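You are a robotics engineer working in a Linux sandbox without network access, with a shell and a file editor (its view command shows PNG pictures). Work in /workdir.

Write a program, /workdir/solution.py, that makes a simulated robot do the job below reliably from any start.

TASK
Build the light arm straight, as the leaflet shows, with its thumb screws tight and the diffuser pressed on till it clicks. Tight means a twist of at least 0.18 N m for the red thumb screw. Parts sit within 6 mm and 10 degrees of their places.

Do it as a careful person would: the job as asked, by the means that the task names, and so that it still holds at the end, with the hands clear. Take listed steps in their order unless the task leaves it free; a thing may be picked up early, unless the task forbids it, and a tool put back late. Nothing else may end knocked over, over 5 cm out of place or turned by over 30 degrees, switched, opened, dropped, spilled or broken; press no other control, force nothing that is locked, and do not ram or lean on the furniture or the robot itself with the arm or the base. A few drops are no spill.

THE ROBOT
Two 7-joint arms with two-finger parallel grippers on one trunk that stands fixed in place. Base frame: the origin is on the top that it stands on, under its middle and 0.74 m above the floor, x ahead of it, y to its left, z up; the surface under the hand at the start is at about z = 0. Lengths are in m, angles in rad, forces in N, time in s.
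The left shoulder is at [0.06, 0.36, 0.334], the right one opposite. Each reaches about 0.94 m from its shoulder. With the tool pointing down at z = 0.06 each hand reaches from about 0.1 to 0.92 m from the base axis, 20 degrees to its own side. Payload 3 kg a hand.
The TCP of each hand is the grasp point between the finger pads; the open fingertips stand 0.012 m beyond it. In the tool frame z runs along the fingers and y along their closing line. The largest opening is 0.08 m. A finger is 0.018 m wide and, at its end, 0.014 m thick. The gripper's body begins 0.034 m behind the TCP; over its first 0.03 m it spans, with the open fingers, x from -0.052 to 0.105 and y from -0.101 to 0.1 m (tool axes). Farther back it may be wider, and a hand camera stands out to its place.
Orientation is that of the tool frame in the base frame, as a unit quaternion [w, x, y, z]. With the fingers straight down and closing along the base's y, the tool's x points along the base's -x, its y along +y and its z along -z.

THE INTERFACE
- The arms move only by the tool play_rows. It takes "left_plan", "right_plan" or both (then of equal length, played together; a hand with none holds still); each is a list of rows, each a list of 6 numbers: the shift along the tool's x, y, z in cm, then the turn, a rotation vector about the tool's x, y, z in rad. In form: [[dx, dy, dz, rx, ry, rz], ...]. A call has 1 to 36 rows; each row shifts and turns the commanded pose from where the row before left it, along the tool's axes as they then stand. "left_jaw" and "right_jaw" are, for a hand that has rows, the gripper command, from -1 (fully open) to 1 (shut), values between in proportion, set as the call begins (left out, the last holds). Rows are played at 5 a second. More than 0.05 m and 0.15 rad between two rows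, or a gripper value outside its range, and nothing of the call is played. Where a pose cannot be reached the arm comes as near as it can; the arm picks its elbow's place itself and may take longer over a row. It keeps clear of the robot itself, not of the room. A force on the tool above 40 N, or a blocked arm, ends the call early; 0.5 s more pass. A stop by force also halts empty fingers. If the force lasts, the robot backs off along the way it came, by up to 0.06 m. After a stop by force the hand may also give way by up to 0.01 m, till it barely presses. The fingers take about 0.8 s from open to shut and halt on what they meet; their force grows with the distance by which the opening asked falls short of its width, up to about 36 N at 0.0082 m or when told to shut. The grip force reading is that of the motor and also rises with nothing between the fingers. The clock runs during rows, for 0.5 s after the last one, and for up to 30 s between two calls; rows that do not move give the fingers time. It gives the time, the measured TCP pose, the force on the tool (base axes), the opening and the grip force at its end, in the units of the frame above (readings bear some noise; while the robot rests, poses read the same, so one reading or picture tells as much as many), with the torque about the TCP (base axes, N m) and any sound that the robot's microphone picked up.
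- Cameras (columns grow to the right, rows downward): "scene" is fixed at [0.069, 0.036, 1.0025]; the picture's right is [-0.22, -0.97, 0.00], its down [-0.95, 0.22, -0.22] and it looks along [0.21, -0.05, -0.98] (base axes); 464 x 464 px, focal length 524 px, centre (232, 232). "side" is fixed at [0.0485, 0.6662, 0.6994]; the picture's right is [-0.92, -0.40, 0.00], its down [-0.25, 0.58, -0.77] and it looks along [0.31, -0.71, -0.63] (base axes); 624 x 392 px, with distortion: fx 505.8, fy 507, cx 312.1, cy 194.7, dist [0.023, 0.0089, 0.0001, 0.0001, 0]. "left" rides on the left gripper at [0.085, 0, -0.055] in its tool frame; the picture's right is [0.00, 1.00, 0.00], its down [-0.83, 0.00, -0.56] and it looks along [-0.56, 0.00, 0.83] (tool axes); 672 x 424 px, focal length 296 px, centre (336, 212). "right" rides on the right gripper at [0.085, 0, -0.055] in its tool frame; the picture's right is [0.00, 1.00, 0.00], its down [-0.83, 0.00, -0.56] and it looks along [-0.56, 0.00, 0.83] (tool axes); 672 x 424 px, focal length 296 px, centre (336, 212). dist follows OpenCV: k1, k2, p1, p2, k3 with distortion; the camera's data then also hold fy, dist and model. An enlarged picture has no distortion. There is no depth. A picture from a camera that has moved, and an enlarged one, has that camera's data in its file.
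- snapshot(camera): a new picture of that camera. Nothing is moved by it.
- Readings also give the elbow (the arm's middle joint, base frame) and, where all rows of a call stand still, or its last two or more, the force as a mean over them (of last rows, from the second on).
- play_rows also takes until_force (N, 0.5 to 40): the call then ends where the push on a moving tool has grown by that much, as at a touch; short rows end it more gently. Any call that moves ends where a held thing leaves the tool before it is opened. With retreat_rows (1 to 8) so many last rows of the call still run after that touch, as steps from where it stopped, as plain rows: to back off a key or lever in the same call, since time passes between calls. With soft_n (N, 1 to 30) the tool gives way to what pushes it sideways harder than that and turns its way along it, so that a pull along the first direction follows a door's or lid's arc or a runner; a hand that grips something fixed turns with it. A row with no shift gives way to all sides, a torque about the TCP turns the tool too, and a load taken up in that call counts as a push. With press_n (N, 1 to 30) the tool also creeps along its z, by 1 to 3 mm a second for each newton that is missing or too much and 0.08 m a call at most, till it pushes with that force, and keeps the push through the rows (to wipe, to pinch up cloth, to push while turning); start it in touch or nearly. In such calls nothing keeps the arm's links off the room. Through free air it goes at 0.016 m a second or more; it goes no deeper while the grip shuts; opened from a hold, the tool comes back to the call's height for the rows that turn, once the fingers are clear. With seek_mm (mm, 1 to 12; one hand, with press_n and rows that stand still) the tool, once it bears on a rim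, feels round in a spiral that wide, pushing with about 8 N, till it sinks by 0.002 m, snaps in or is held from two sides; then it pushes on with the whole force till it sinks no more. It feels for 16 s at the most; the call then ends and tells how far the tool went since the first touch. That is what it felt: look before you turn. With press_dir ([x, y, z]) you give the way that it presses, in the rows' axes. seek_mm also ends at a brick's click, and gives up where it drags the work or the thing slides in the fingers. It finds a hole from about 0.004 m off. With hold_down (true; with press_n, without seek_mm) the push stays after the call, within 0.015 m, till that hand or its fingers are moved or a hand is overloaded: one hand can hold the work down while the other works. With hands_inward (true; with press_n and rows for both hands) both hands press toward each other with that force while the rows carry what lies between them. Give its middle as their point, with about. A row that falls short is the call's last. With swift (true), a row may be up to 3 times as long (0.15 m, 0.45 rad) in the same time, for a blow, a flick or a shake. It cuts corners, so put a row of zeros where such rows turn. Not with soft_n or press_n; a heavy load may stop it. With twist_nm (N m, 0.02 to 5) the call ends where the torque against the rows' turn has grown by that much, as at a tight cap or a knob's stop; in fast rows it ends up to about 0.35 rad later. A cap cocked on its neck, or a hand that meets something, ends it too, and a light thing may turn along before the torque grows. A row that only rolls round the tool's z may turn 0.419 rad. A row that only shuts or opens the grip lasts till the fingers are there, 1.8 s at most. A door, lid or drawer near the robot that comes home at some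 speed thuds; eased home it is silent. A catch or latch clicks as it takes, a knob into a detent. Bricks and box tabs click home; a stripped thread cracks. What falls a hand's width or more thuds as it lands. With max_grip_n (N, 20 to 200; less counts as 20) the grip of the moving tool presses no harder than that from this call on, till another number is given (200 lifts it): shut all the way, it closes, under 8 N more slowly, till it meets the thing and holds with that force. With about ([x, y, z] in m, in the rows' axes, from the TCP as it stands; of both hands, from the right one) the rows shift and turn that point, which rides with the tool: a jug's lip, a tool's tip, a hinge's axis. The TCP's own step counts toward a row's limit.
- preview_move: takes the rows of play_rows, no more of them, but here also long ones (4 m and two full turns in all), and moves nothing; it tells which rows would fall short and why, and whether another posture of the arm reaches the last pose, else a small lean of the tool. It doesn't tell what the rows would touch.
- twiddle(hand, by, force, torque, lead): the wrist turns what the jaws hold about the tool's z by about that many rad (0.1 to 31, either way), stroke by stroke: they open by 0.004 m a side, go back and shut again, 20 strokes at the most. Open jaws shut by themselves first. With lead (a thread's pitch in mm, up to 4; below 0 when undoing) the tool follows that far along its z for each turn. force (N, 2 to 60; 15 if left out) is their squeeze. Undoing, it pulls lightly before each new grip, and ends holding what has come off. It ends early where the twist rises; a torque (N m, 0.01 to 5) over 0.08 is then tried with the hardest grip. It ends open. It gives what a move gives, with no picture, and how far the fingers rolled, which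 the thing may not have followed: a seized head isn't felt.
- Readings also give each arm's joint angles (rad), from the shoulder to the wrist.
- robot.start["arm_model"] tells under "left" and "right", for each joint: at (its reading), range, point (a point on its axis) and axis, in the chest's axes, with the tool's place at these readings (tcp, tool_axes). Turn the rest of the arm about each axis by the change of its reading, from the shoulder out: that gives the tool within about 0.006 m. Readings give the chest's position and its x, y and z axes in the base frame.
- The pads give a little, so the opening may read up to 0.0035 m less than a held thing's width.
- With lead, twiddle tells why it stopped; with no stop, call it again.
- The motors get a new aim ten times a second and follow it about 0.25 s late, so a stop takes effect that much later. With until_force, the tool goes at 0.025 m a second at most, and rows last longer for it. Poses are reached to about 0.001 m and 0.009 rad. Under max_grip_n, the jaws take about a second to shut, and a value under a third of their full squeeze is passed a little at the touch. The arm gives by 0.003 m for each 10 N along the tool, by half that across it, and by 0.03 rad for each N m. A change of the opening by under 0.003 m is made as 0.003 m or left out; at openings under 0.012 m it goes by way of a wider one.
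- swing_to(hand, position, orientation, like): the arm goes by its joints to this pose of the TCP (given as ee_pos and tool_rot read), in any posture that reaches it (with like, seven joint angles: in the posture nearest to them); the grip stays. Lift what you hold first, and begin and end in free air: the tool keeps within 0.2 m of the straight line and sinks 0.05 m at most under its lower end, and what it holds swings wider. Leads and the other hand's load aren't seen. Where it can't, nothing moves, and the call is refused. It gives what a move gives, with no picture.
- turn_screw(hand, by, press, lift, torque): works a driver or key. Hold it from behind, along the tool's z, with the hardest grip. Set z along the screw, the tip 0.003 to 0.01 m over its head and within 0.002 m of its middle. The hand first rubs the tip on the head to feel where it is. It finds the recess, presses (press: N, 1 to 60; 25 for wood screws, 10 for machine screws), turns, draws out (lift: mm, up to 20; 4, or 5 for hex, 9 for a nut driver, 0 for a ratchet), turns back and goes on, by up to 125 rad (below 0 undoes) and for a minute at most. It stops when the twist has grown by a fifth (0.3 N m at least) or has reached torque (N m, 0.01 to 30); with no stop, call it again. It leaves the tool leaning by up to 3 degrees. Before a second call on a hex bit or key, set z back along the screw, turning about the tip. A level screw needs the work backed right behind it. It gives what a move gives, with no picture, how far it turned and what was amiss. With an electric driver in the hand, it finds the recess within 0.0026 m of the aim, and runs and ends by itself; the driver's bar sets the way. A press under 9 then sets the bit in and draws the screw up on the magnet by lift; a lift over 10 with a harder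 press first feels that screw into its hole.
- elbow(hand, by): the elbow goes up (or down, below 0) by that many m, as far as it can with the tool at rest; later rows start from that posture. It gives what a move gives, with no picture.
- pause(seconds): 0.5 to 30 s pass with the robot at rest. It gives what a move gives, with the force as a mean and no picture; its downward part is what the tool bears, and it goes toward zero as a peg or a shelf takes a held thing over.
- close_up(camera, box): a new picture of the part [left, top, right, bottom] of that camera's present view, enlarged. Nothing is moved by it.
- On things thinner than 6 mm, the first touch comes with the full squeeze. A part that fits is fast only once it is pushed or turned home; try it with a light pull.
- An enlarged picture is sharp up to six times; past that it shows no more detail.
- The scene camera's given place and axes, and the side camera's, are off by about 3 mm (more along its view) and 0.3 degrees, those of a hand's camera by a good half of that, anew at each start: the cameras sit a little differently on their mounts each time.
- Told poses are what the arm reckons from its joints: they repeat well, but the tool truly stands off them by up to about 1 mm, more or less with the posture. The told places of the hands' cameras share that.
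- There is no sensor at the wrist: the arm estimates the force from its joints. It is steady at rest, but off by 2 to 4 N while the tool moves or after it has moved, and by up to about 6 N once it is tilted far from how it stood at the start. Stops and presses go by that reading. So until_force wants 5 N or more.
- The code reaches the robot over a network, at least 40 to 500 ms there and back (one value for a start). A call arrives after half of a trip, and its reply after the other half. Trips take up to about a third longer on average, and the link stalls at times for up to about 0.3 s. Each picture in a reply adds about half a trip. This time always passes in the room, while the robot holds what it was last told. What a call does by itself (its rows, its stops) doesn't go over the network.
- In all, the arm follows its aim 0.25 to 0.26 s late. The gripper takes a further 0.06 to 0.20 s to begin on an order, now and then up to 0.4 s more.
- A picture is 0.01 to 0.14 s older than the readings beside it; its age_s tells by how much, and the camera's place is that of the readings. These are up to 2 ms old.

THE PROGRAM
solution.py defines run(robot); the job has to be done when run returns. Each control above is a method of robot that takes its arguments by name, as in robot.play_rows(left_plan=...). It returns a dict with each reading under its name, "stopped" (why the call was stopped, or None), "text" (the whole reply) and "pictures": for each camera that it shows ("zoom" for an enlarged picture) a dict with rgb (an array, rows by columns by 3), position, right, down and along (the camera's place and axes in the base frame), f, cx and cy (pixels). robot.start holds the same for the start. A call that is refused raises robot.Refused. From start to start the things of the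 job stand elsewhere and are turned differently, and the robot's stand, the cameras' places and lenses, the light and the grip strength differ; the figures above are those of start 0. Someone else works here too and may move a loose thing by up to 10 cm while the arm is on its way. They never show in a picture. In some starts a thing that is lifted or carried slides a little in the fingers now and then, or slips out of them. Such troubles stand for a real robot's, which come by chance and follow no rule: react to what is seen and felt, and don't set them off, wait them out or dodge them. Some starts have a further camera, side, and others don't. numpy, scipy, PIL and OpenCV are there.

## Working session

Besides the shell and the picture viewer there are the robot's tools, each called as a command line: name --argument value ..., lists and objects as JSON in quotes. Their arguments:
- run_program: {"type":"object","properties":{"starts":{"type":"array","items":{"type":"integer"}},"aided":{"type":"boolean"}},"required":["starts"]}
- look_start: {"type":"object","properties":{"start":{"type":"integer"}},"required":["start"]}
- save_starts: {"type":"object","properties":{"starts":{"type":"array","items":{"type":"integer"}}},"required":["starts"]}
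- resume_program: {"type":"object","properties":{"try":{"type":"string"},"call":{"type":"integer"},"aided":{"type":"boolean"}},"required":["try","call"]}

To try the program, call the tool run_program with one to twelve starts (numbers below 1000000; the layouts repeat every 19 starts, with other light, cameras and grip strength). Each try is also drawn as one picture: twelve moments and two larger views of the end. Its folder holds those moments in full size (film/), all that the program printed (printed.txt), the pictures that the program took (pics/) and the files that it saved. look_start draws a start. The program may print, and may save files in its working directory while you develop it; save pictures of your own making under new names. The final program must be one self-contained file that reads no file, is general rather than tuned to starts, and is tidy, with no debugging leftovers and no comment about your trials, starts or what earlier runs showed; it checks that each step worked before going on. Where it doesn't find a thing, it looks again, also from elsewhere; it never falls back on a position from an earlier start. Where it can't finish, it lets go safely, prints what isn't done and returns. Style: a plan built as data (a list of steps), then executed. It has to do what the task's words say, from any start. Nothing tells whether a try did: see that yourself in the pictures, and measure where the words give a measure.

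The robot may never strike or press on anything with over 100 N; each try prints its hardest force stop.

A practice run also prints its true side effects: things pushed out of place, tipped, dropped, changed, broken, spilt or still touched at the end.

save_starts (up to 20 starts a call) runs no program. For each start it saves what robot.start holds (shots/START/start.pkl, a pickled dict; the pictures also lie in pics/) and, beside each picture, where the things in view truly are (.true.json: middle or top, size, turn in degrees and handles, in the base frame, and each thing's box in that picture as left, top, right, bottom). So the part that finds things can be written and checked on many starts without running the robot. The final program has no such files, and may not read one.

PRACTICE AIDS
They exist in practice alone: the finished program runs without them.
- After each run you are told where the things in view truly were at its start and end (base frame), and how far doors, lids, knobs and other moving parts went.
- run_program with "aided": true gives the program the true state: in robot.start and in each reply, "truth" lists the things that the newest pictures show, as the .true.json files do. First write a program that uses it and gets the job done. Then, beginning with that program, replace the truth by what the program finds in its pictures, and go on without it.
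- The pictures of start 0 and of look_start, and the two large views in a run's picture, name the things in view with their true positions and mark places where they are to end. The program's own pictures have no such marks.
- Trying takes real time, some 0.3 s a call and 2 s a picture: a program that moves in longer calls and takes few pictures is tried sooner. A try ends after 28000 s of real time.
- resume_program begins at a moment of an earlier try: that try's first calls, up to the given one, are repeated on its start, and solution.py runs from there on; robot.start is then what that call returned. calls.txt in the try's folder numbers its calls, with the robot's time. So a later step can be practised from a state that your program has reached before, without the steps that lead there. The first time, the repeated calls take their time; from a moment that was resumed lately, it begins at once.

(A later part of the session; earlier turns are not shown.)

run_program --starts '[99,103,104,105,106,107,108,109,110,111,112,113]'

```text
start 99: the program ran to its end; ended at 1547 s after 867 calls; force stops 0; side effects: none; picture: runs/030_start99/film.png
truly, at the start (base frame, m): long blue arm middle [0.269, 0.044, 0.017], turned 7.0 degrees; short gold arm middle [0.324, -0.071, 0.017], turned -15.0 degrees; video lamp middle [0.337, -0.226, 0.018], turned 140.0 degrees; red thumb screw middle [0.444, -0.068, 0.021], turned 47.0 degrees; red thumb screw middle [0.413, 0.048, 0.017], turned 107.0 degrees; red thumb screw middle [0.455, -0.32, 0.013], turned 88.0 degrees; white diffuser middle [0.241, -0.336, 0.014], turned 73.0 degrees; light arm leaflet middle [0.6, -0.042, 0.133], turned -93.0 degrees; screw holder middle [0.433, -0.15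, 0.019], turned -90.0 degrees; hand grip middle [0.365, 0.046, 0.019], turned -90.0 degrees; light arm board middle [0.345, -0.07, 0.008], turned -90.0 degrees
truly, at the end (base frame, m): long blue arm middle [0.364, -0.046, 0.017], turned -90.0 degrees; short gold arm middle [0.365, -0.112, 0.017], turned -90.0 degrees; video lamp middle [0.366, -0.165, 0.018], turned -89.0 degrees; red thumb screw middle [0.365, -0.138, 0.031], turned 94.0 degrees; red thumb screw middle [0.365, -0.006, 0.031], turned -56.0 degrees; red thumb screw middle [0.365, -0.086, 0.031], turned 38.0 degrees; white diffuser middle [0.366, -0.178, 0.03], turned -18.0 degrees; screw holder middle [0.433, -0.15, 0.019], turned -90.0 degrees; light arm leaflet middle [0.6, -0.042, 0.133], turned -93.0 degrees
Done: find the board and the hand grip
Trying to slide the long blue arm into the grip: the long blue arm slipped out of the right hand
Trying to slide the long blue arm into the grip: FORCED
Done: slide the long blue arm into the grip
Trying to stand the first thumb screw in its joint: FORCED
Done: slide the long blue arm into the grip
Done: stand the first thumb screw in its joint
Done: tighten the first thumb screw
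Trying to slide the short gold arm into the blue one: FORCED
Done: slide the short gold arm into the blue one
Trying to stand the second thumb screw in its joint: FORCED
Done: stand the second thumb screw in its joint
Done: tighten the second thumb screw
Trying to slide the lamp into the gold arm: FORCED
Done: slide the lamp into the gold arm
Trying to stand the third thumb screw in its joint: FORCED
Done: slide the lamp into the gold arm
Done: stand the third thumb screw in its joint
Done: tighten the third thumb screw
Trying to set the diffuser on the lamp: the left hand met something
Trying to set the diffuser on the lamp: FORCED
Done: set the diffuser on the lamp
Done: press the diffuser on till it clicks

start 103: the program ran to its end; ended at 1771 s after 946 calls; force stops 0; side effects: none; picture: runs/030_start103/film.png
truly, at the start (base frame, m): long blue arm middle [0.2, 0.198, 0.009], turned -85.0 degrees; short gold arm middle [0.334, -0.068, 0.017], turned 161.0 degrees; video lamp middle [0.2, -0.262, 0.014], turned 26.0 degrees; red thumb screw middle [0.432, -0.011, 0.017], turned -139.0 degrees; red thumb screw middle [0.433, -0.15, 0.036], turned -90.0 degrees; red thumb screw middle [0.382, -0.33, 0.013], turned -1.0 degrees; white diffuser middle [0.265, -0.345, 0.015], turned 6.0 degrees; light arm leaflet middle [0.615, -0.076, 0.133], turned -86.0 degrees; hand grip middle [0.365, 0.046, 0.019], turned -90.0 degrees; screw holder middle [0.433, -0.15, 0.019], turned -90.0 degrees; light arm board middle [0.345, -0.07, 0.008], turned -90.0 degrees
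truly, at the end (base frame, m): long blue arm middle [0.364, -0.047, 0.017], turned -91.0 degrees; short gold arm middle [0.363, -0.113, 0.017], turned -90.0 degrees; video lamp middle [0.364, -0.166, 0.018], turned -90.0 degrees; red thumb screw middle [0.364, -0.007, 0.031], turned -74.0 degrees; red thumb screw middle [0.363, -0.087, 0.031], turned -56.0 degrees; red thumb screw middle [0.363, -0.139, 0.031], turned 14.0 degrees; white diffuser middle [0.364, -0.178, 0.03], turned -112.0 degrees; light arm leaflet middle [0.615, -0.076, 0.133], turned -86.0 degrees; screw holder middle [0.433, -0.15, 0.019], turned -90.0 degrees
Done: find the board and the hand grip
Trying to slide the long blue arm into the grip: FORCED
Done: slide the long blue arm into the grip
Trying to stand the first thumb screw in its joint: FORCED
Trying to slide the long blue arm into the grip: the long blue arm does not sit right in its joint
Done: slide the long blue arm into the grip
Done: stand the first thumb screw in its joint
Done: tighten the first thumb screw
Trying to slide the short gold arm into the blue one: FORCED
Done: slide the short gold arm into the blue one
Trying to stand the second thumb screw in its joint: FORCED
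Done: stand the second thumb screw in its joint
Done: tighten the second thumb screw
Trying to slide the lamp into the gold arm: FORCED
Done: slide the lamp into the gold arm
Trying to stand the third thumb screw in its joint: FORCED
Done: slide the lamp into the gold arm
Trying to stand the third thumb screw in its joint: the red thumb screw does not go into the joint
Done: slide the lamp into the gold arm
Done: stand the third thumb screw in its joint
Done: tighten the third thumb screw
Trying to set the diffuser on the lamp: FORCED
Done: set the diffuser on the lamp
Done: press the diffuser on till it clicks

start 104: the program ran to its end; ended at 1490 s after 730 calls; force stops 0; side effects: none; picture: runs/030_start104/film.png
truly, at the start (base frame, m): long blue arm middle [0.287, 0.223, 0.017], turned 25.0 degrees; short gold arm middle [0.312, -0.03, 0.017], turned 166.0 degrees; video lamp middle [0.216, 0.066, 0.015], turned 62.0 degrees; red thumb screw middle [0.487, 0.01, 0.009], turned 22.0 degrees; red thumb screw middle [0.429, 0.056, 0.017], turned -124.0 degrees; red thumb screw middle [0.371, -0.18, 0.021], turned 38.0 degrees; white diffuser middle [0.301, -0.25, 0.014], turned -62.0 degrees; light arm leaflet middle [0.617, 0.04, 0.133], turned -89.0 degrees; screw holder middle [0.433, -0.05, 0.019], turned -90.0 degrees; hand grip middle [0.365, 0.146, 0.019], turned -90.0 degrees; light arm board middle [0.345, 0.03, 0.008], turned -90.0 degrees
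truly, at the end (base frame, m): long blue arm middle [0.366, 0.052, 0.017], turned -91.0 degrees; short gold arm middle [0.365, -0.013, 0.017], turned -92.0 degrees; video lamp middle [0.364, -0.066, 0.018], turned -89.0 degrees; red thumb screw middle [0.364, -0.039, 0.031], turned 125.0 degrees; red thumb screw middle [0.366, 0.012, 0.031], turned 82.0 degrees; red thumb screw middle [0.367, 0.093, 0.031], turned 0.0 degrees; white diffuser middle [0.365, -0.079, 0.03], turned -94.0 degrees; hand grip middle [0.368, 0.145, 0.019], turned -90.0 degrees; light arm leaflet middle [0.617, 0.04, 0.133], turned -89.0 degrees
Done: find the board and the hand grip
Trying to slide the long blue arm into the grip: FORCED
Done: slide the long blue arm into the grip
Trying to stand the first thumb screw in its joint: FORCED
Done: slide the long blue arm into the grip
Done: stand the first thumb screw in its joint
Done: tighten the first thumb screw
Trying to slide the short gold arm into the blue one: FORCED
Done: slide the short gold arm into the blue one
Trying to stand the second thumb screw in its joint: the left hand did not get hold of the red thumb screw
Trying to stand the second thumb screw in its joint: FORCED
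Done: stand the second thumb screw in its joint
Done: tighten the second thumb screw
Trying to slide the lamp into the gold arm: FORCED
Done: slide the lamp into the gold arm
Trying to stand the third thumb screw in its joint: FORCED
Done: slide the lamp into the gold arm
Done: stand the third thumb screw in its joint
Done: tighten the third thumb screw
Trying to set the diffuser on the lamp: FORCED
Done: set the diffuser on the lamp
Done: press the diffuser on till it clicks

start 105: the program ran to its end; ended at 1390 s after 678 calls; force stops 0; side effects: arm screw0 on the floor; arm short is still touched; picture: runs/030_start105/film.png
truly, at the start (base frame, m): long blue arm middle [0.135, 0.186, 0.009], turned 113.0 degrees; short gold arm middle [0.3, 0.049, 0.017], turned 165.0 degrees; video lamp middle [0.215, -0.233, 0.015], turned 57.0 degrees; red thumb screw middle [0.496, 0.031, 0.023], turned 0.0 degrees; red thumb screw middle [0.364, 0.001, 0.031], turned -95.0 degrees; red thumb screw middle [0.226, -0.117, 0.014], turned -125.0 degrees; white diffuser middle [0.38, -0.21, 0.016], turned 175.0 degrees; light arm leaflet middle [0.611, -0.014, 0.133], turned -95.0 degrees; hand grip middle [0.365, 0.146, 0.019], turned -90.0 degrees; screw holder middle [0.433, -0.05, 0.019], turned -90.0 degrees
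truly, at the end (base frame, m): 
ing to slide the long blue arm into the grip: FORCED
Done: slide the long blue arm into the grip
Trying to stand the first thumb screw in its joint: FORCED
Done: slide the long blue arm into the grip
Trying to stand the first thumb screw in its joint: the red thumb screw slipped out of the left hand
Done: stand the first thumb screw in its joint
Done: tighten the first thumb screw
Trying to slide the short gold arm into the blue one: FORCED
Done: slide the short gold arm into the blue one
Trying to stand the second thumb screw in its joint: the red thumb screw slipped out of the right hand
Trying to stand the second thumb screw in its joint: FORCED
Trying to stand the second thumb screw in its joint: the short gold arm has shifted in its joint
Trying to slide the short gold arm into the blue one: something lies where the short gold arm should go
Trying to slide the short gold arm into the blue one: something lies where the short gold arm should go
Trying to slide the short gold arm into the blue one: the short gold arm slipped out of the left hand
Trying to slide the short gold arm into the blue one: the short gold arm is no longer where it was
Trying to slide the short gold arm into the blue one: something lies where the short gold arm should go
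Trying to slide the short gold arm into the blue one: something lies where the short gold arm should go
Trying to slide the short gold arm into the blue one: something lies where the short gold arm should go
Trying to slide the short gold arm into the blue one: something lies where the short gold arm should go
Trying to slide the short gold arm into the blue one: the short gold arm slipped out of the left hand
Trying to slide the short gold arm into the blue one: the short gold arm slipped out of the right hand
Trying to slide the short gold arm into the blue one: something lies where the short gold arm should go
Trying to take the hands clear: something lies where the short gold arm should go
Trying to take the hands clear: something lies where the short gold arm should go
Trying to take the hands clear: something lies where the short gold arm should go
Not done: slide the short gold arm into the blue one
Not done: stand the second thumb screw in its joint
Not done: tighten the second thumb screw
Not done: slide the lamp into the gold arm
Not done: stand the third thumb screw in its joint
Not done: tighten the third thumb screw
Not done: set the diffuser on the lamp
Not done: press the diffuser on till it clicks

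start 106: the program ran to its end; ended at 1577 s after 838 calls; force stops 0; side effects: none; picture: runs/030_start106/film.png
truly, at the start (base frame, m): long blue arm middle [0.194, 0.07, 0.017], turned 10.0 degrees; short gold arm middle [0.274, -0.04, 0.017], turned -76.0 degrees; video lamp middle [0.254, -0.27, 0.01], turned 8.0 degrees; red thumb screw middle [0.395, 0.151, 0.017], turned 83.0 degrees; red thumb screw middle [0.459, 0.01, 0.009], turned -8.0 degrees; red thumb screw middle [0.159, -0.192, 0.009], turned -28.0 degrees; white diffuser middle [0.313, -0.184, 0.016], turned -61.0 degrees; light arm leaflet middle [0.571, 0.043, 0.133], turned -87.0 degrees; screw holder middle [0.383, -0.05, 0.019], turned -90.0 degrees; hand grip middle [0.315, 0.146, 0.019], turned -90.0 degrees
truly, at the end (base frame, m): long blue arm middle [0.316, 0.052, 0.017], turned -90.0 degrees; short gold arm middle [0.316, -0.013, 0.017], turned -89.0 degrees; video lamp middle [0.316, -0.067, 0.018], turned -90.0 degrees; red thumb screw middle [0.315, 0.092, 0.031], turned 45.0 degrees; red thumb screw middle [0.316, 0.012, 0.031], turned -144.0 degrees; red thumb screw middle [0.316, -0.039, 0.031], turned -84.0 degrees; white diffuser middle [0.316, -0.079, 0.03], turned 29.0 degrees; light arm leaflet middle [0.571, 0.043, 0.133], turned -87.0 degrees
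Done: find the board and the hand grip
Trying to slide the long blue arm into the grip: FORCED
Done: slide the long blue arm into the grip
Trying to stand the first thumb screw in its joint: FORCED
Done: slide the long blue arm into the grip
Done: stand the first thumb screw in its joint
Done: tighten the first thumb screw
Trying to slide the short gold arm into the blue one: FORCED
Done: slide the short gold arm into the blue one
Trying to stand the second thumb screw in its joint: FORCED
Done: stand the second thumb screw in its joint
Done: tighten the second thumb screw
Trying to slide the lamp into the gold arm: the left arm finds no way there
Trying to slide the lamp into the gold arm: FORCED
Done: slide the lamp into the gold arm
Trying to stand the third thumb screw in its joint: FORCED
Done: slide the lamp into the gold arm
Done: stand the third thumb screw in its joint
Done: tighten the third thumb screw
Trying to set the diffuser on the lamp: FORCED
Done: set the diffuser on the lamp
Done: press the diffuser on till it clicks

start 107: the program ran to its end; ended at 1654 s after 797 calls; force stops 0; side effects: none; picture: runs/030_start107/film.png
truly, at the start (base frame, m): long blue arm middle [0.401, 0.09, 0.017], turned 129.0 degrees; short gold arm middle [0.267, 0.001, 0.017], turned -22.0 degrees; video lamp middle [0.269, -0.296, 0.017], turned -89.0 degrees; red thumb screw middle [0.456, -0.026, 0.009], turned 10.0 degrees; red thumb screw middle [0.445, -0.066, 0.023], turned -22.0 degrees; red thumb screw middle [0.338, -0.323, 0.023], turned -91.0 degrees; white diffuser middle [0.135, -0.217, 0.008], turned -115.0 degrees; light arm leaflet middle [0.565, -0.063, 0.133], turned -90.0 degrees; screw holder middle [0.383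, -0.1, 0.019], turned -90.0 degrees; hand grip middle [0.315, 0.096, 0.019], turned -90.0 degrees; light arm board middle [0.295, -0.02, 0.008], turned -90.0 degrees
truly, at the end (base frame, m): long blue arm middle [0.316, 0.003, 0.017], turned -90.0 degrees; short gold arm middle [0.316, -0.062, 0.017], turned -91.0 degrees; video lamp middle [0.316, -0.116, 0.018], turned -89.0 degrees; red thumb screw middle [0.316, -0.037, 0.031], turned 127.0 degrees; red thumb screw middle [0.316, 0.043, 0.031], turned -10.0 degrees; red thumb screw middle [0.315, -0.088, 0.031], turned -147.0 degrees; white diffuser middle [0.316, -0.128, 0.03], turned 145.0 degrees; light arm leaflet middle [0.565, -0.063, 0.133], turned -90.0 degrees
Done: find the board and the hand grip
Trying to slide the long blue arm into the grip: FORCED
Done: slide the long blue arm into the grip
Trying to stand the first thumb screw in its joint: FORCED
Done: slide the long blue arm into the grip
Done: stand the first thumb screw in its joint
Done: tighten the first thumb screw
Trying to slide the short gold arm into the blue one: FORCED
Done: slide the short gold arm into the blue one
Trying to stand the second thumb screw in its joint: FORCED
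Done: stand the second thumb screw in its joint
Done: tighten the second thumb screw
Trying to slide the lamp into the gold arm: FORCED
Done: slide the lamp into the gold arm
Trying to stand the third thumb screw in its joint: FORCED
Done: slide the lamp into the gold arm
Done: stand the third thumb screw in its joint
Done: tighten the third thumb screw
Trying to set the diffuser on the lamp: FORCED
Done: set the diffuser on the lamp
Done: press the diffuser on till it clicks

start 108: the program ran to its end; ended at 1513 s after 763 calls; force stops 0; side effects: none; picture: runs/030_start108/film.png
truly, at the start (base frame, m): long blue arm middle [0.254, 0.131, 0.017], turned -25.0 degrees; short gold arm middle [0.334, -0.032, 0.017], turned 8.0 degrees; video lamp middle [0.287, -0.237, 0.018], turned -173.0 degrees; red thumb screw middle [0.418, 0.075, 0.021], turned -128.0 degrees; red thumb screw middle [0.449, 0.128, 0.017], turned 7.0 degrees; red thumb screw middle [0.517, -0.247, 0.013], turned -64.0 degrees; white diffuser middle [0.383, -0.246, 0.015], turned -167.0 degrees; light arm leaflet middle [0.603, 0.008, 0.133], turned -90.0 degrees; screw holder middle [0.433, -0.05, 0.019], turned -90.0 degrees; hand grip middle [0.365, 0.146, 0.019], turned -90.0 degrees; light arm board middle [0.345, 0.03, 0.008], turned -90.0 degrees
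truly, at the end (base frame, m): long blue arm middle [0.366, 0.052, 0.017], turned -89.0 degrees; short gold arm middle [0.366, -0.014, 0.017], turned -91.0 degrees; video lamp middle [0.366, -0.067, 0.018], turned -90.0 degrees; red thumb screw middle [0.366, 0.012, 0.031], turned 152.0 degrees; red thumb screw middle [0.365, 0.092, 0.031], turned 57.0 degrees; red thumb screw middle [0.366, -0.04, 0.031], turned 43.0 degrees; white diffuser middle [0.366, -0.08, 0.03], turned -15.0 degrees; hand grip middle [0.365, 0.144, 0.019], turned -90.0 degrees
Done: find the board and the hand grip
Trying to slide the long blue arm into the grip: FORCED
Done: slide the long blue arm into the grip
Trying to stand the first thumb screw in its joint: FORCED
Done: slide the long blue arm into the grip
Done: stand the first thumb screw in its joint
Done: tighten the first thumb screw
Trying to slide the short gold arm into the blue one: FORCED
Done: slide the short gold arm into the blue one
Trying to stand the second thumb screw in its joint: FORCED
Done: stand the second thumb screw in its joint
Done: tighten the second thumb screw
Trying to slide the lamp into the gold arm: FORCED
Done: slide the lamp into the gold arm
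Trying to stand the third thumb screw in its joint: FORCED
Done: slide the lamp into the gold arm
Done: stand the third thumb screw in its joint
Done: tighten the third thumb screw
Trying to set the diffuser on the lamp: FORCED
Done: set the diffuser on the lamp
Done: press the diffuser on till it clicks

start 109: the program ran to its end; ended at 1731 s after 728 calls; force stops 0; side effects: none; picture: runs/030_start109/film.png
truly, at the start (base frame, m): long blue arm middle [0.235, 0.267, 0.017], turned 27.0 degrees; short gold arm middle [0.277, 0.077, 0.017], turned 29.0 degrees; video lamp middle [0.312, -0.2, 0.018], turned -132.0 degrees; red thumb screw middle [0.421, 0.152, 0.017], turned 112.0 degrees; red thumb screw middle [0.358, -0.023, 0.031], turned -126.0 degrees; red thumb screw middle [0.458, -0.301, 0.009], turned -35.0 degrees; white diffuser middle [0.21, -0.057, 0.013], turned 119.0 degrees; light arm leaflet middle [0.612, 0.084, 0.133], turned -85.0 degrees; hand grip middle [0.365, 0.146, 0.019], turned -90.0 degrees; screw holder middle [0.433, -0.05, 0.019], turned -90.0 degrees; light arm board middle [0.345, 0.03, 0.008], turned -90.0 degrees
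truly, at the end (base frame, m): long blue arm middle [0.365, 0.052, 0.017], turned -90.0 degrees; short gold arm middle [0.365, -0.013, 0.017], turned -91.0 degrees; video lamp middle [0.364, -0.066, 0.018], turned -90.0 degrees; red thumb screw middle [0.365, 0.012, 0.031], turned 171.0 degrees; red thumb screw middle [0.365, 0.092, 0.031], turned 168.0 degrees; red thumb screw middle [0.364, -0.039, 0.031], turned 64.0 degrees; white diffuser middle [0.364, -0.079, 0.03], turned -3.0 degrees; light arm leaflet middle [0.612, 0.084, 0.133], turned -85.0 degrees; hand grip middle [0.365, 0.144, 0.019], turned -90.0 degrees
Done: find the board and the hand grip
Trying to slide the long blue arm into the grip: FORCED
Done: slide the long blue arm into the grip
Trying to stand the first thumb screw in its joint: FORCED
Done: slide the long blue arm into the grip
Done: stand the first thumb screw in its joint
Done: tighten the first thumb screw
Trying to slide the short gold arm into the blue one: FORCED
Done: slide the short gold arm into the blue one
Trying to stand the second thumb screw in its joint: FORCED
Done: stand the second thumb screw in its joint
Done: tighten the second thumb screw
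Trying to slide the lamp into the gold arm: FORCED
Done: slide the lamp into the gold arm
Trying to stand the third thumb screw in its joint: FORCED
Done: slide the lamp into the gold arm
Done: stand the third thumb screw in its joint
Done: tighten the third thumb screw
Trying to set the diffuser on the lamp: FORCED
Done: set the diffuser on the lamp
Done: press the diffuser on till it clicks

start 110: the program ran to its end; ended at 1477 s after 767 calls; force stops 0; side effects: none; picture: runs/030_start110/film.png
truly, at the start (base frame, m): long blue arm middle [0.245, -0.031, 0.017], turned -150.0 degrees; short gold arm middle [0.354, 0.034, 0.017], turned 152.0 degrees; video lamp middle [0.357, -0.057, 0.018], turned 0.0 degrees; red thumb screw middle [0.433, 0.044, 0.036], turned -90.0 degrees; red thumb screw middle [0.408, 0.1, 0.021], turned -124.0 degrees; red thumb screw middle [0.419, -0.189, 0.013], turned -5.0 degrees; white diffuser middle [0.262, 0.102, 0.016], turned 27.0 degrees; light arm leaflet middle [0.59, 0.029, 0.133], turned -89.0 degrees; hand grip middle [0.365, 0.196, 0.019], turned -90.0 degrees; screw holder middle [0.433, 0.0, 0.019], turned -90.0 degrees; light arm board middle [0.345, 0.08, 0.008], turned -90.0 degrees
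truly, at the end (base frame, m): long blue arm middle [0.366, 0.103, 0.017], turned -90.0 degrees; short gold arm middle [0.365, 0.037, 0.017], turned -90.0 degrees; video lamp middle [0.365, -0.016, 0.018], turned -91.0 degrees; red thumb screw middle [0.366, 0.063, 0.031], turned -59.0 degrees; red thumb screw middle [0.366, 0.143, 0.031], turned -1.0 degrees; red thumb screw middle [0.365, 0.011, 0.031], turned 180.0 degrees; white diffuser middle [0.364, -0.028, 0.03], turned 119.0 degrees; hand grip middle [0.366, 0.196, 0.019], turned -90.0 degrees
Done: find the board and the hand grip
Trying to slide the long blue arm into the grip: FORCED
Done: slide the long blue arm into the grip
Trying to stand the first thumb screw in its joint: FORCED
Done: slide the long blue arm into the grip
Done: stand the first thumb screw in its joint
Done: tighten the first thumb screw
Trying to slide the short gold arm into the blue one: FORCED
Done: slide the short gold arm into the blue one
Trying to stand the second thumb screw in its joint: FORCED
Done: stand the second thumb screw in its joint
Done: tighten the second thumb screw
Trying to slide the lamp into the gold arm: FORCED
Done: slide the lamp into the gold arm
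Trying to stand the third thumb screw in its joint: FORCED
Done: slide the lamp into the gold arm
Done: stand the third thumb screw in its joint
Done: tighten the third thumb screw
Trying to set the diffuser on the lamp: FORCED
Done: set the diffuser on the lamp
Done: press the diffuser on till it clicks

start 111: the program ran to its end; ended at 1035 s after 640 calls; force stops 0; side effects: none; picture: runs/030_start111/film.png
truly, at the start (base frame, m): long blue arm middle [0.212, 0.147, 0.017], turned -81.0 degrees; short gold arm middle [0.236, 0.035, 0.017], turned 26.0 degrees; video lamp middle [0.234, -0.079, 0.018], turned 47.0 degrees; red thumb screw middle [0.352, 0.137, 0.021], turned 91.0 degrees; red thumb screw middle [0.432, 0.068, 0.013], turned 33.0 degrees; red thumb screw middle [0.141, -0.238, 0.012], turned -58.0 degrees; white diffuser middle [0.136, -0.066, 0.008], turned -50.0 degrees; light arm leaflet middle [0.557, 0.12, 0.133], turned -88.0 degrees; screw holder middle [0.383, 0.0, 0.019], turned -90.0 degrees; hand grip middle [0.315, 0.196, 0.019], turned -90.0 degrees; light arm board middle [0.295, 0.08, 0.008], turned -90.0 degrees
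truly, at the end (base frame, m): long blue arm middle [0.35, 0.36, 0.025], turned -80.0 degrees; short gold arm middle [0.316, 0.014, 0.009], turned -91.0 degrees; video lamp middle [0.176, 0.598, 0.01], turned 50.0 degrees; red thumb screw middle [0.33, -0.235, 0.013], turned 107.0 degrees; red thumb screw middle [0.343, 0.4, 0.037], turned 95.0 degrees; red thumb screw middle [0.141, -0.238, 0.012], turned -58.0 degrees; white diffuser middle [0.136, -0.066, 0.008], turned -50.0 degrees; light arm leaflet middle [0.604, 0.155, 0.133], turned -90.0 degrees; hand grip middle [0.335, 0.451, 0.022], turned -80.0 degrees; light arm board middle [0.335, 0.334, 0.008], turned -80.0 degrees
Done: find the board and the hand grip
Trying to slide the long blue arm into the grip: the right hand did not get hold of the red thumb screw
Trying to slide the long blue arm into the grip: FORCED
Done: slide the long blue arm into the grip
Trying to stand the first thumb screw in its joint: FORCED
Done: slide the long blue arm into the grip
Done: stand the first thumb screw in its joint
Done: tighten the first thumb screw
Trying to slide the short gold arm into the blue one: FORCED
Trying to slide the short gold arm into the blue one: the short gold arm does not sit right in its joint
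Trying to slide the short gold arm into the blue one: something lies where the short gold arm should go
Trying to slide the short gold arm into the blue one: the long blue arm is not in its place
Trying to slide the short gold arm into the blue one: the long blue arm is not in its place
Trying to slide the short gold arm into the blue one: the long blue arm is not in its place
Trying to slide the short gold arm into the blue one: the long blue arm is not in its place
Trying to slide the short gold arm into the blue one: the long blue arm is not in its place
Trying to slide the short gold arm into the blue one: the long blue arm is not in its place
Trying to slide the short gold arm into the blue one: the long blue arm is not in its place
Trying to slide the short gold arm into the blue one: the long blue arm is not in its place
Trying to slide the short gold arm into the blue one: the long blue arm is not in its place
Not done: slide the short gold arm into the blue one
Not done: stand the second thumb screw in its joint
Not done: tighten the second thumb screw
Not done: slide the lamp into the gold arm
Not done: stand the third thumb screw in its joint
Not done: tighten the third thumb screw
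Not done: set the diffuser on the lamp
Not done: press the diffuser on till it clicks

start 112: the program ran to its end; ended at 1538 s after 810 calls; force stops 0; side effects: none; picture: runs/030_start112/film.png
truly, at the start (base frame, m): long blue arm middle [0.3, 0.259, 0.017], turned 165.0 degrees; short gold arm middle [0.328, 0.013, 0.017], turned -70.0 degrees; video lamp middle [0.158, -0.255, 0.01], turned 87.0 degrees; red thumb screw middle [0.426, 0.035, 0.021], turned -111.0 degrees; red thumb screw middle [0.423, 0.096, 0.021], turned 144.0 degrees; red thumb screw middle [0.195, -0.171, 0.013], turned -161.0 degrees; white diffuser middle [0.285, -0.226, 0.016], turned -87.0 degrees; light arm leaflet middle [0.607, 0.057, 0.133], turned -84.0 degrees; hand grip middle [0.365, 0.146, 0.019], turned -90.0 degrees; screw holder middle [0.433, -0.05, 0.019], turned -90.0 degrees; light arm board middle [0.345, 0.03, 0.008], turned -90.0 degrees
truly, at the end (base frame, m): long blue arm middle [0.364, 0.053, 0.017], turned -90.0 degrees; short gold arm middle [0.364, -0.013, 0.017], turned -91.0 degrees; video lamp middle [0.364, -0.067, 0.018], turned -90.0 degrees; red thumb screw middle [0.365, 0.093, 0.031], turned 107.0 degrees; red thumb screw middle [0.364, 0.013, 0.031], turned -130.0 degrees; red thumb screw middle [0.364, -0.039, 0.031], turned 170.0 degrees; white diffuser middle [0.363, -0.079, 0.03], turned -145.0 degrees; light arm leaflet middle [0.607, 0.057, 0.133], turned -84.0 degrees; hand grip middle [0.365, 0.145, 0.019], turned -90.0 degrees
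Done: find the board and the hand grip
Trying to slide the long blue arm into the grip: the long blue arm sat badly in the right hand
Trying to slide the long blue arm into the grip: FORCED
Done: slide the long blue arm into the grip
Trying to stand the first thumb screw in its joint: FORCED
Done: slide the long blue arm into the grip
Done: stand the first thumb screw in its joint
Done: tighten the first thumb screw
Trying to slide the short gold arm into the blue one: FORCED
Done: slide the short gold arm into the blue one
Trying to stand the second thumb screw in its joint: FORCED
Done: stand the second thumb screw in its joint
Done: tighten the second thumb screw
Trying to slide the lamp into the gold arm: FORCED
Done: slide the lamp into the gold arm
Trying to stand the third thumb screw in its joint: FORCED
Done: slide the lamp into the gold arm
Done: stand the third thumb screw in its joint
Done: tighten the third thumb screw
Trying to set the diffuser on the lamp: FORCED
Done: set the diffuser on the lamp
Done: press the diffuser on till it clicks

start 113: the program ran to its end; ended at 1900 s after 925 calls; force stops 0; side effects: none; picture: runs/030_start113/film.png
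truly, at the start (base frame, m): long blue arm middle [0.189, 0.22, 0.017], turned 34.0 degrees; short gold arm middle [0.288, 0.047, 0.017], turned 100.0 degrees; video lamp middle [0.17, 0.125, 0.018], turned -36.0 degrees; red thumb screw middle [0.406, 0.192, 0.013], turned 81.0 degrees; red thumb screw middle [0.433, 0.146, 0.012], turned -15.0 degrees; red thumb screw middle [0.345, -0.248, 0.013], turned 47.0 degrees; white diffuser middle [0.162, -0.157, 0.013], turned -109.0 degrees; light arm leaflet middle [0.557, 0.077, 0.133], turned -90.0 degrees; screw holder middle [0.383, 0.0, 0.019], turned -90.0 degrees; light arm board middle [0.295, 0.08, 0.008], turned -90.0 degrees; hand grip middle [0.315, 0.196, 0.019], turned -90.0 degrees
truly, at the end (base frame, m): long blue arm middle [0.315, 0.102, 0.017], turned -90.0 degrees; short gold arm middle [0.314, 0.036, 0.017], turned -90.0 degrees; video lamp middle [0.314, -0.017, 0.018], turned -91.0 degrees; red thumb screw middle [0.315, 0.143, 0.031], turned -69.0 degrees; red thumb screw middle [0.315, 0.062, 0.031], turned 83.0 degrees; red thumb screw middle [0.314, 0.011, 0.031], turned 34.0 degrees; white diffuser middle [0.313, -0.029, 0.03], turned -172.0 degrees; light arm leaflet middle [0.557, 0.077, 0.133], turned -90.0 degrees; hand grip middle [0.315, 0.195, 0.019], turned -90.0 degrees
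Done: find the board and the hand grip
Trying to slide the long blue arm into the grip: the right arm finds no way there
Trying to slide the long blue arm into the grip: the right arm finds no way there
Trying to slide the long blue arm into the grip: FORCED
Done: slide the long blue arm into the grip
Trying to stand the first thumb screw in its joint: FORCED
Done: slide the long blue arm into the grip
Done: stand the first thumb screw in its joint
Done: tighten the first thumb screw
Trying to slide the short gold arm into the blue one: FORCED
Done: slide the short gold arm into the blue one
Trying to stand the second thumb screw in its joint: the left hand met something
Trying to stand the second thumb screw in its joint: the right arm finds no way to its parking place
Trying to stand the second thumb screw in its joint: FORCED
Done: stand the second thumb screw in its joint
Done: tighten the second thumb screw
Trying to slide the lamp into the gold arm: FORCED
Done: slide the lamp into the gold arm
Trying to stand the third thumb screw in its joint: FORCED
Done: slide the lamp into the gold arm
Done: stand the third thumb screw in its joint
Done: tighten the third thumb screw
Trying to set the diffuser on the lamp: FORCED
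Done: set the diffuser on the lamp
Done: press the diffuser on till it clicks
```

```bash
cd /workdir && grep -v "pause\|head pan" runs/030_start111/log.txt | cut -c1-240 > /tmp/l111; grep -n "=====" /tmp/l111 | head -16
```

```text
18:===== Done: find the board and the hand grip
54:===== Trying to slide the long blue arm into the grip: the right hand did not get hold of the red thumb screw
93:===== Trying to slide the long blue arm into the grip: FORCED
171:===== Done: slide the long blue arm into the grip
241:===== Trying to stand the first thumb screw in its joint: FORCED
309:===== Done: slide the long blue arm into the grip
440:===== Done: stand the first thumb screw in its joint
465:===== Done: tighten the first thumb screw
500:===== Trying to slide the short gold arm into the blue one: FORCED
562:===== Trying to slide the short gold arm into the blue one: the short gold arm does not sit right in its joint
610:===== Trying to slide the short gold arm into the blue one: something lies where the short gold arm should go
676:===== Trying to slide the short gold arm into the blue one: the long blue arm is not in its place
713:===== Trying to slide the short gold arm into the blue one: the long blue arm is not in its place
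750:===== Trying to slide the short gold arm into the blue one: the long blue arm is not in its place
789:===== Trying to slide the short gold arm into the blue one: the long blue arm is not in its place
828:===== Trying to slide the short gold arm into the blue one: the long blue arm is not in its place
```

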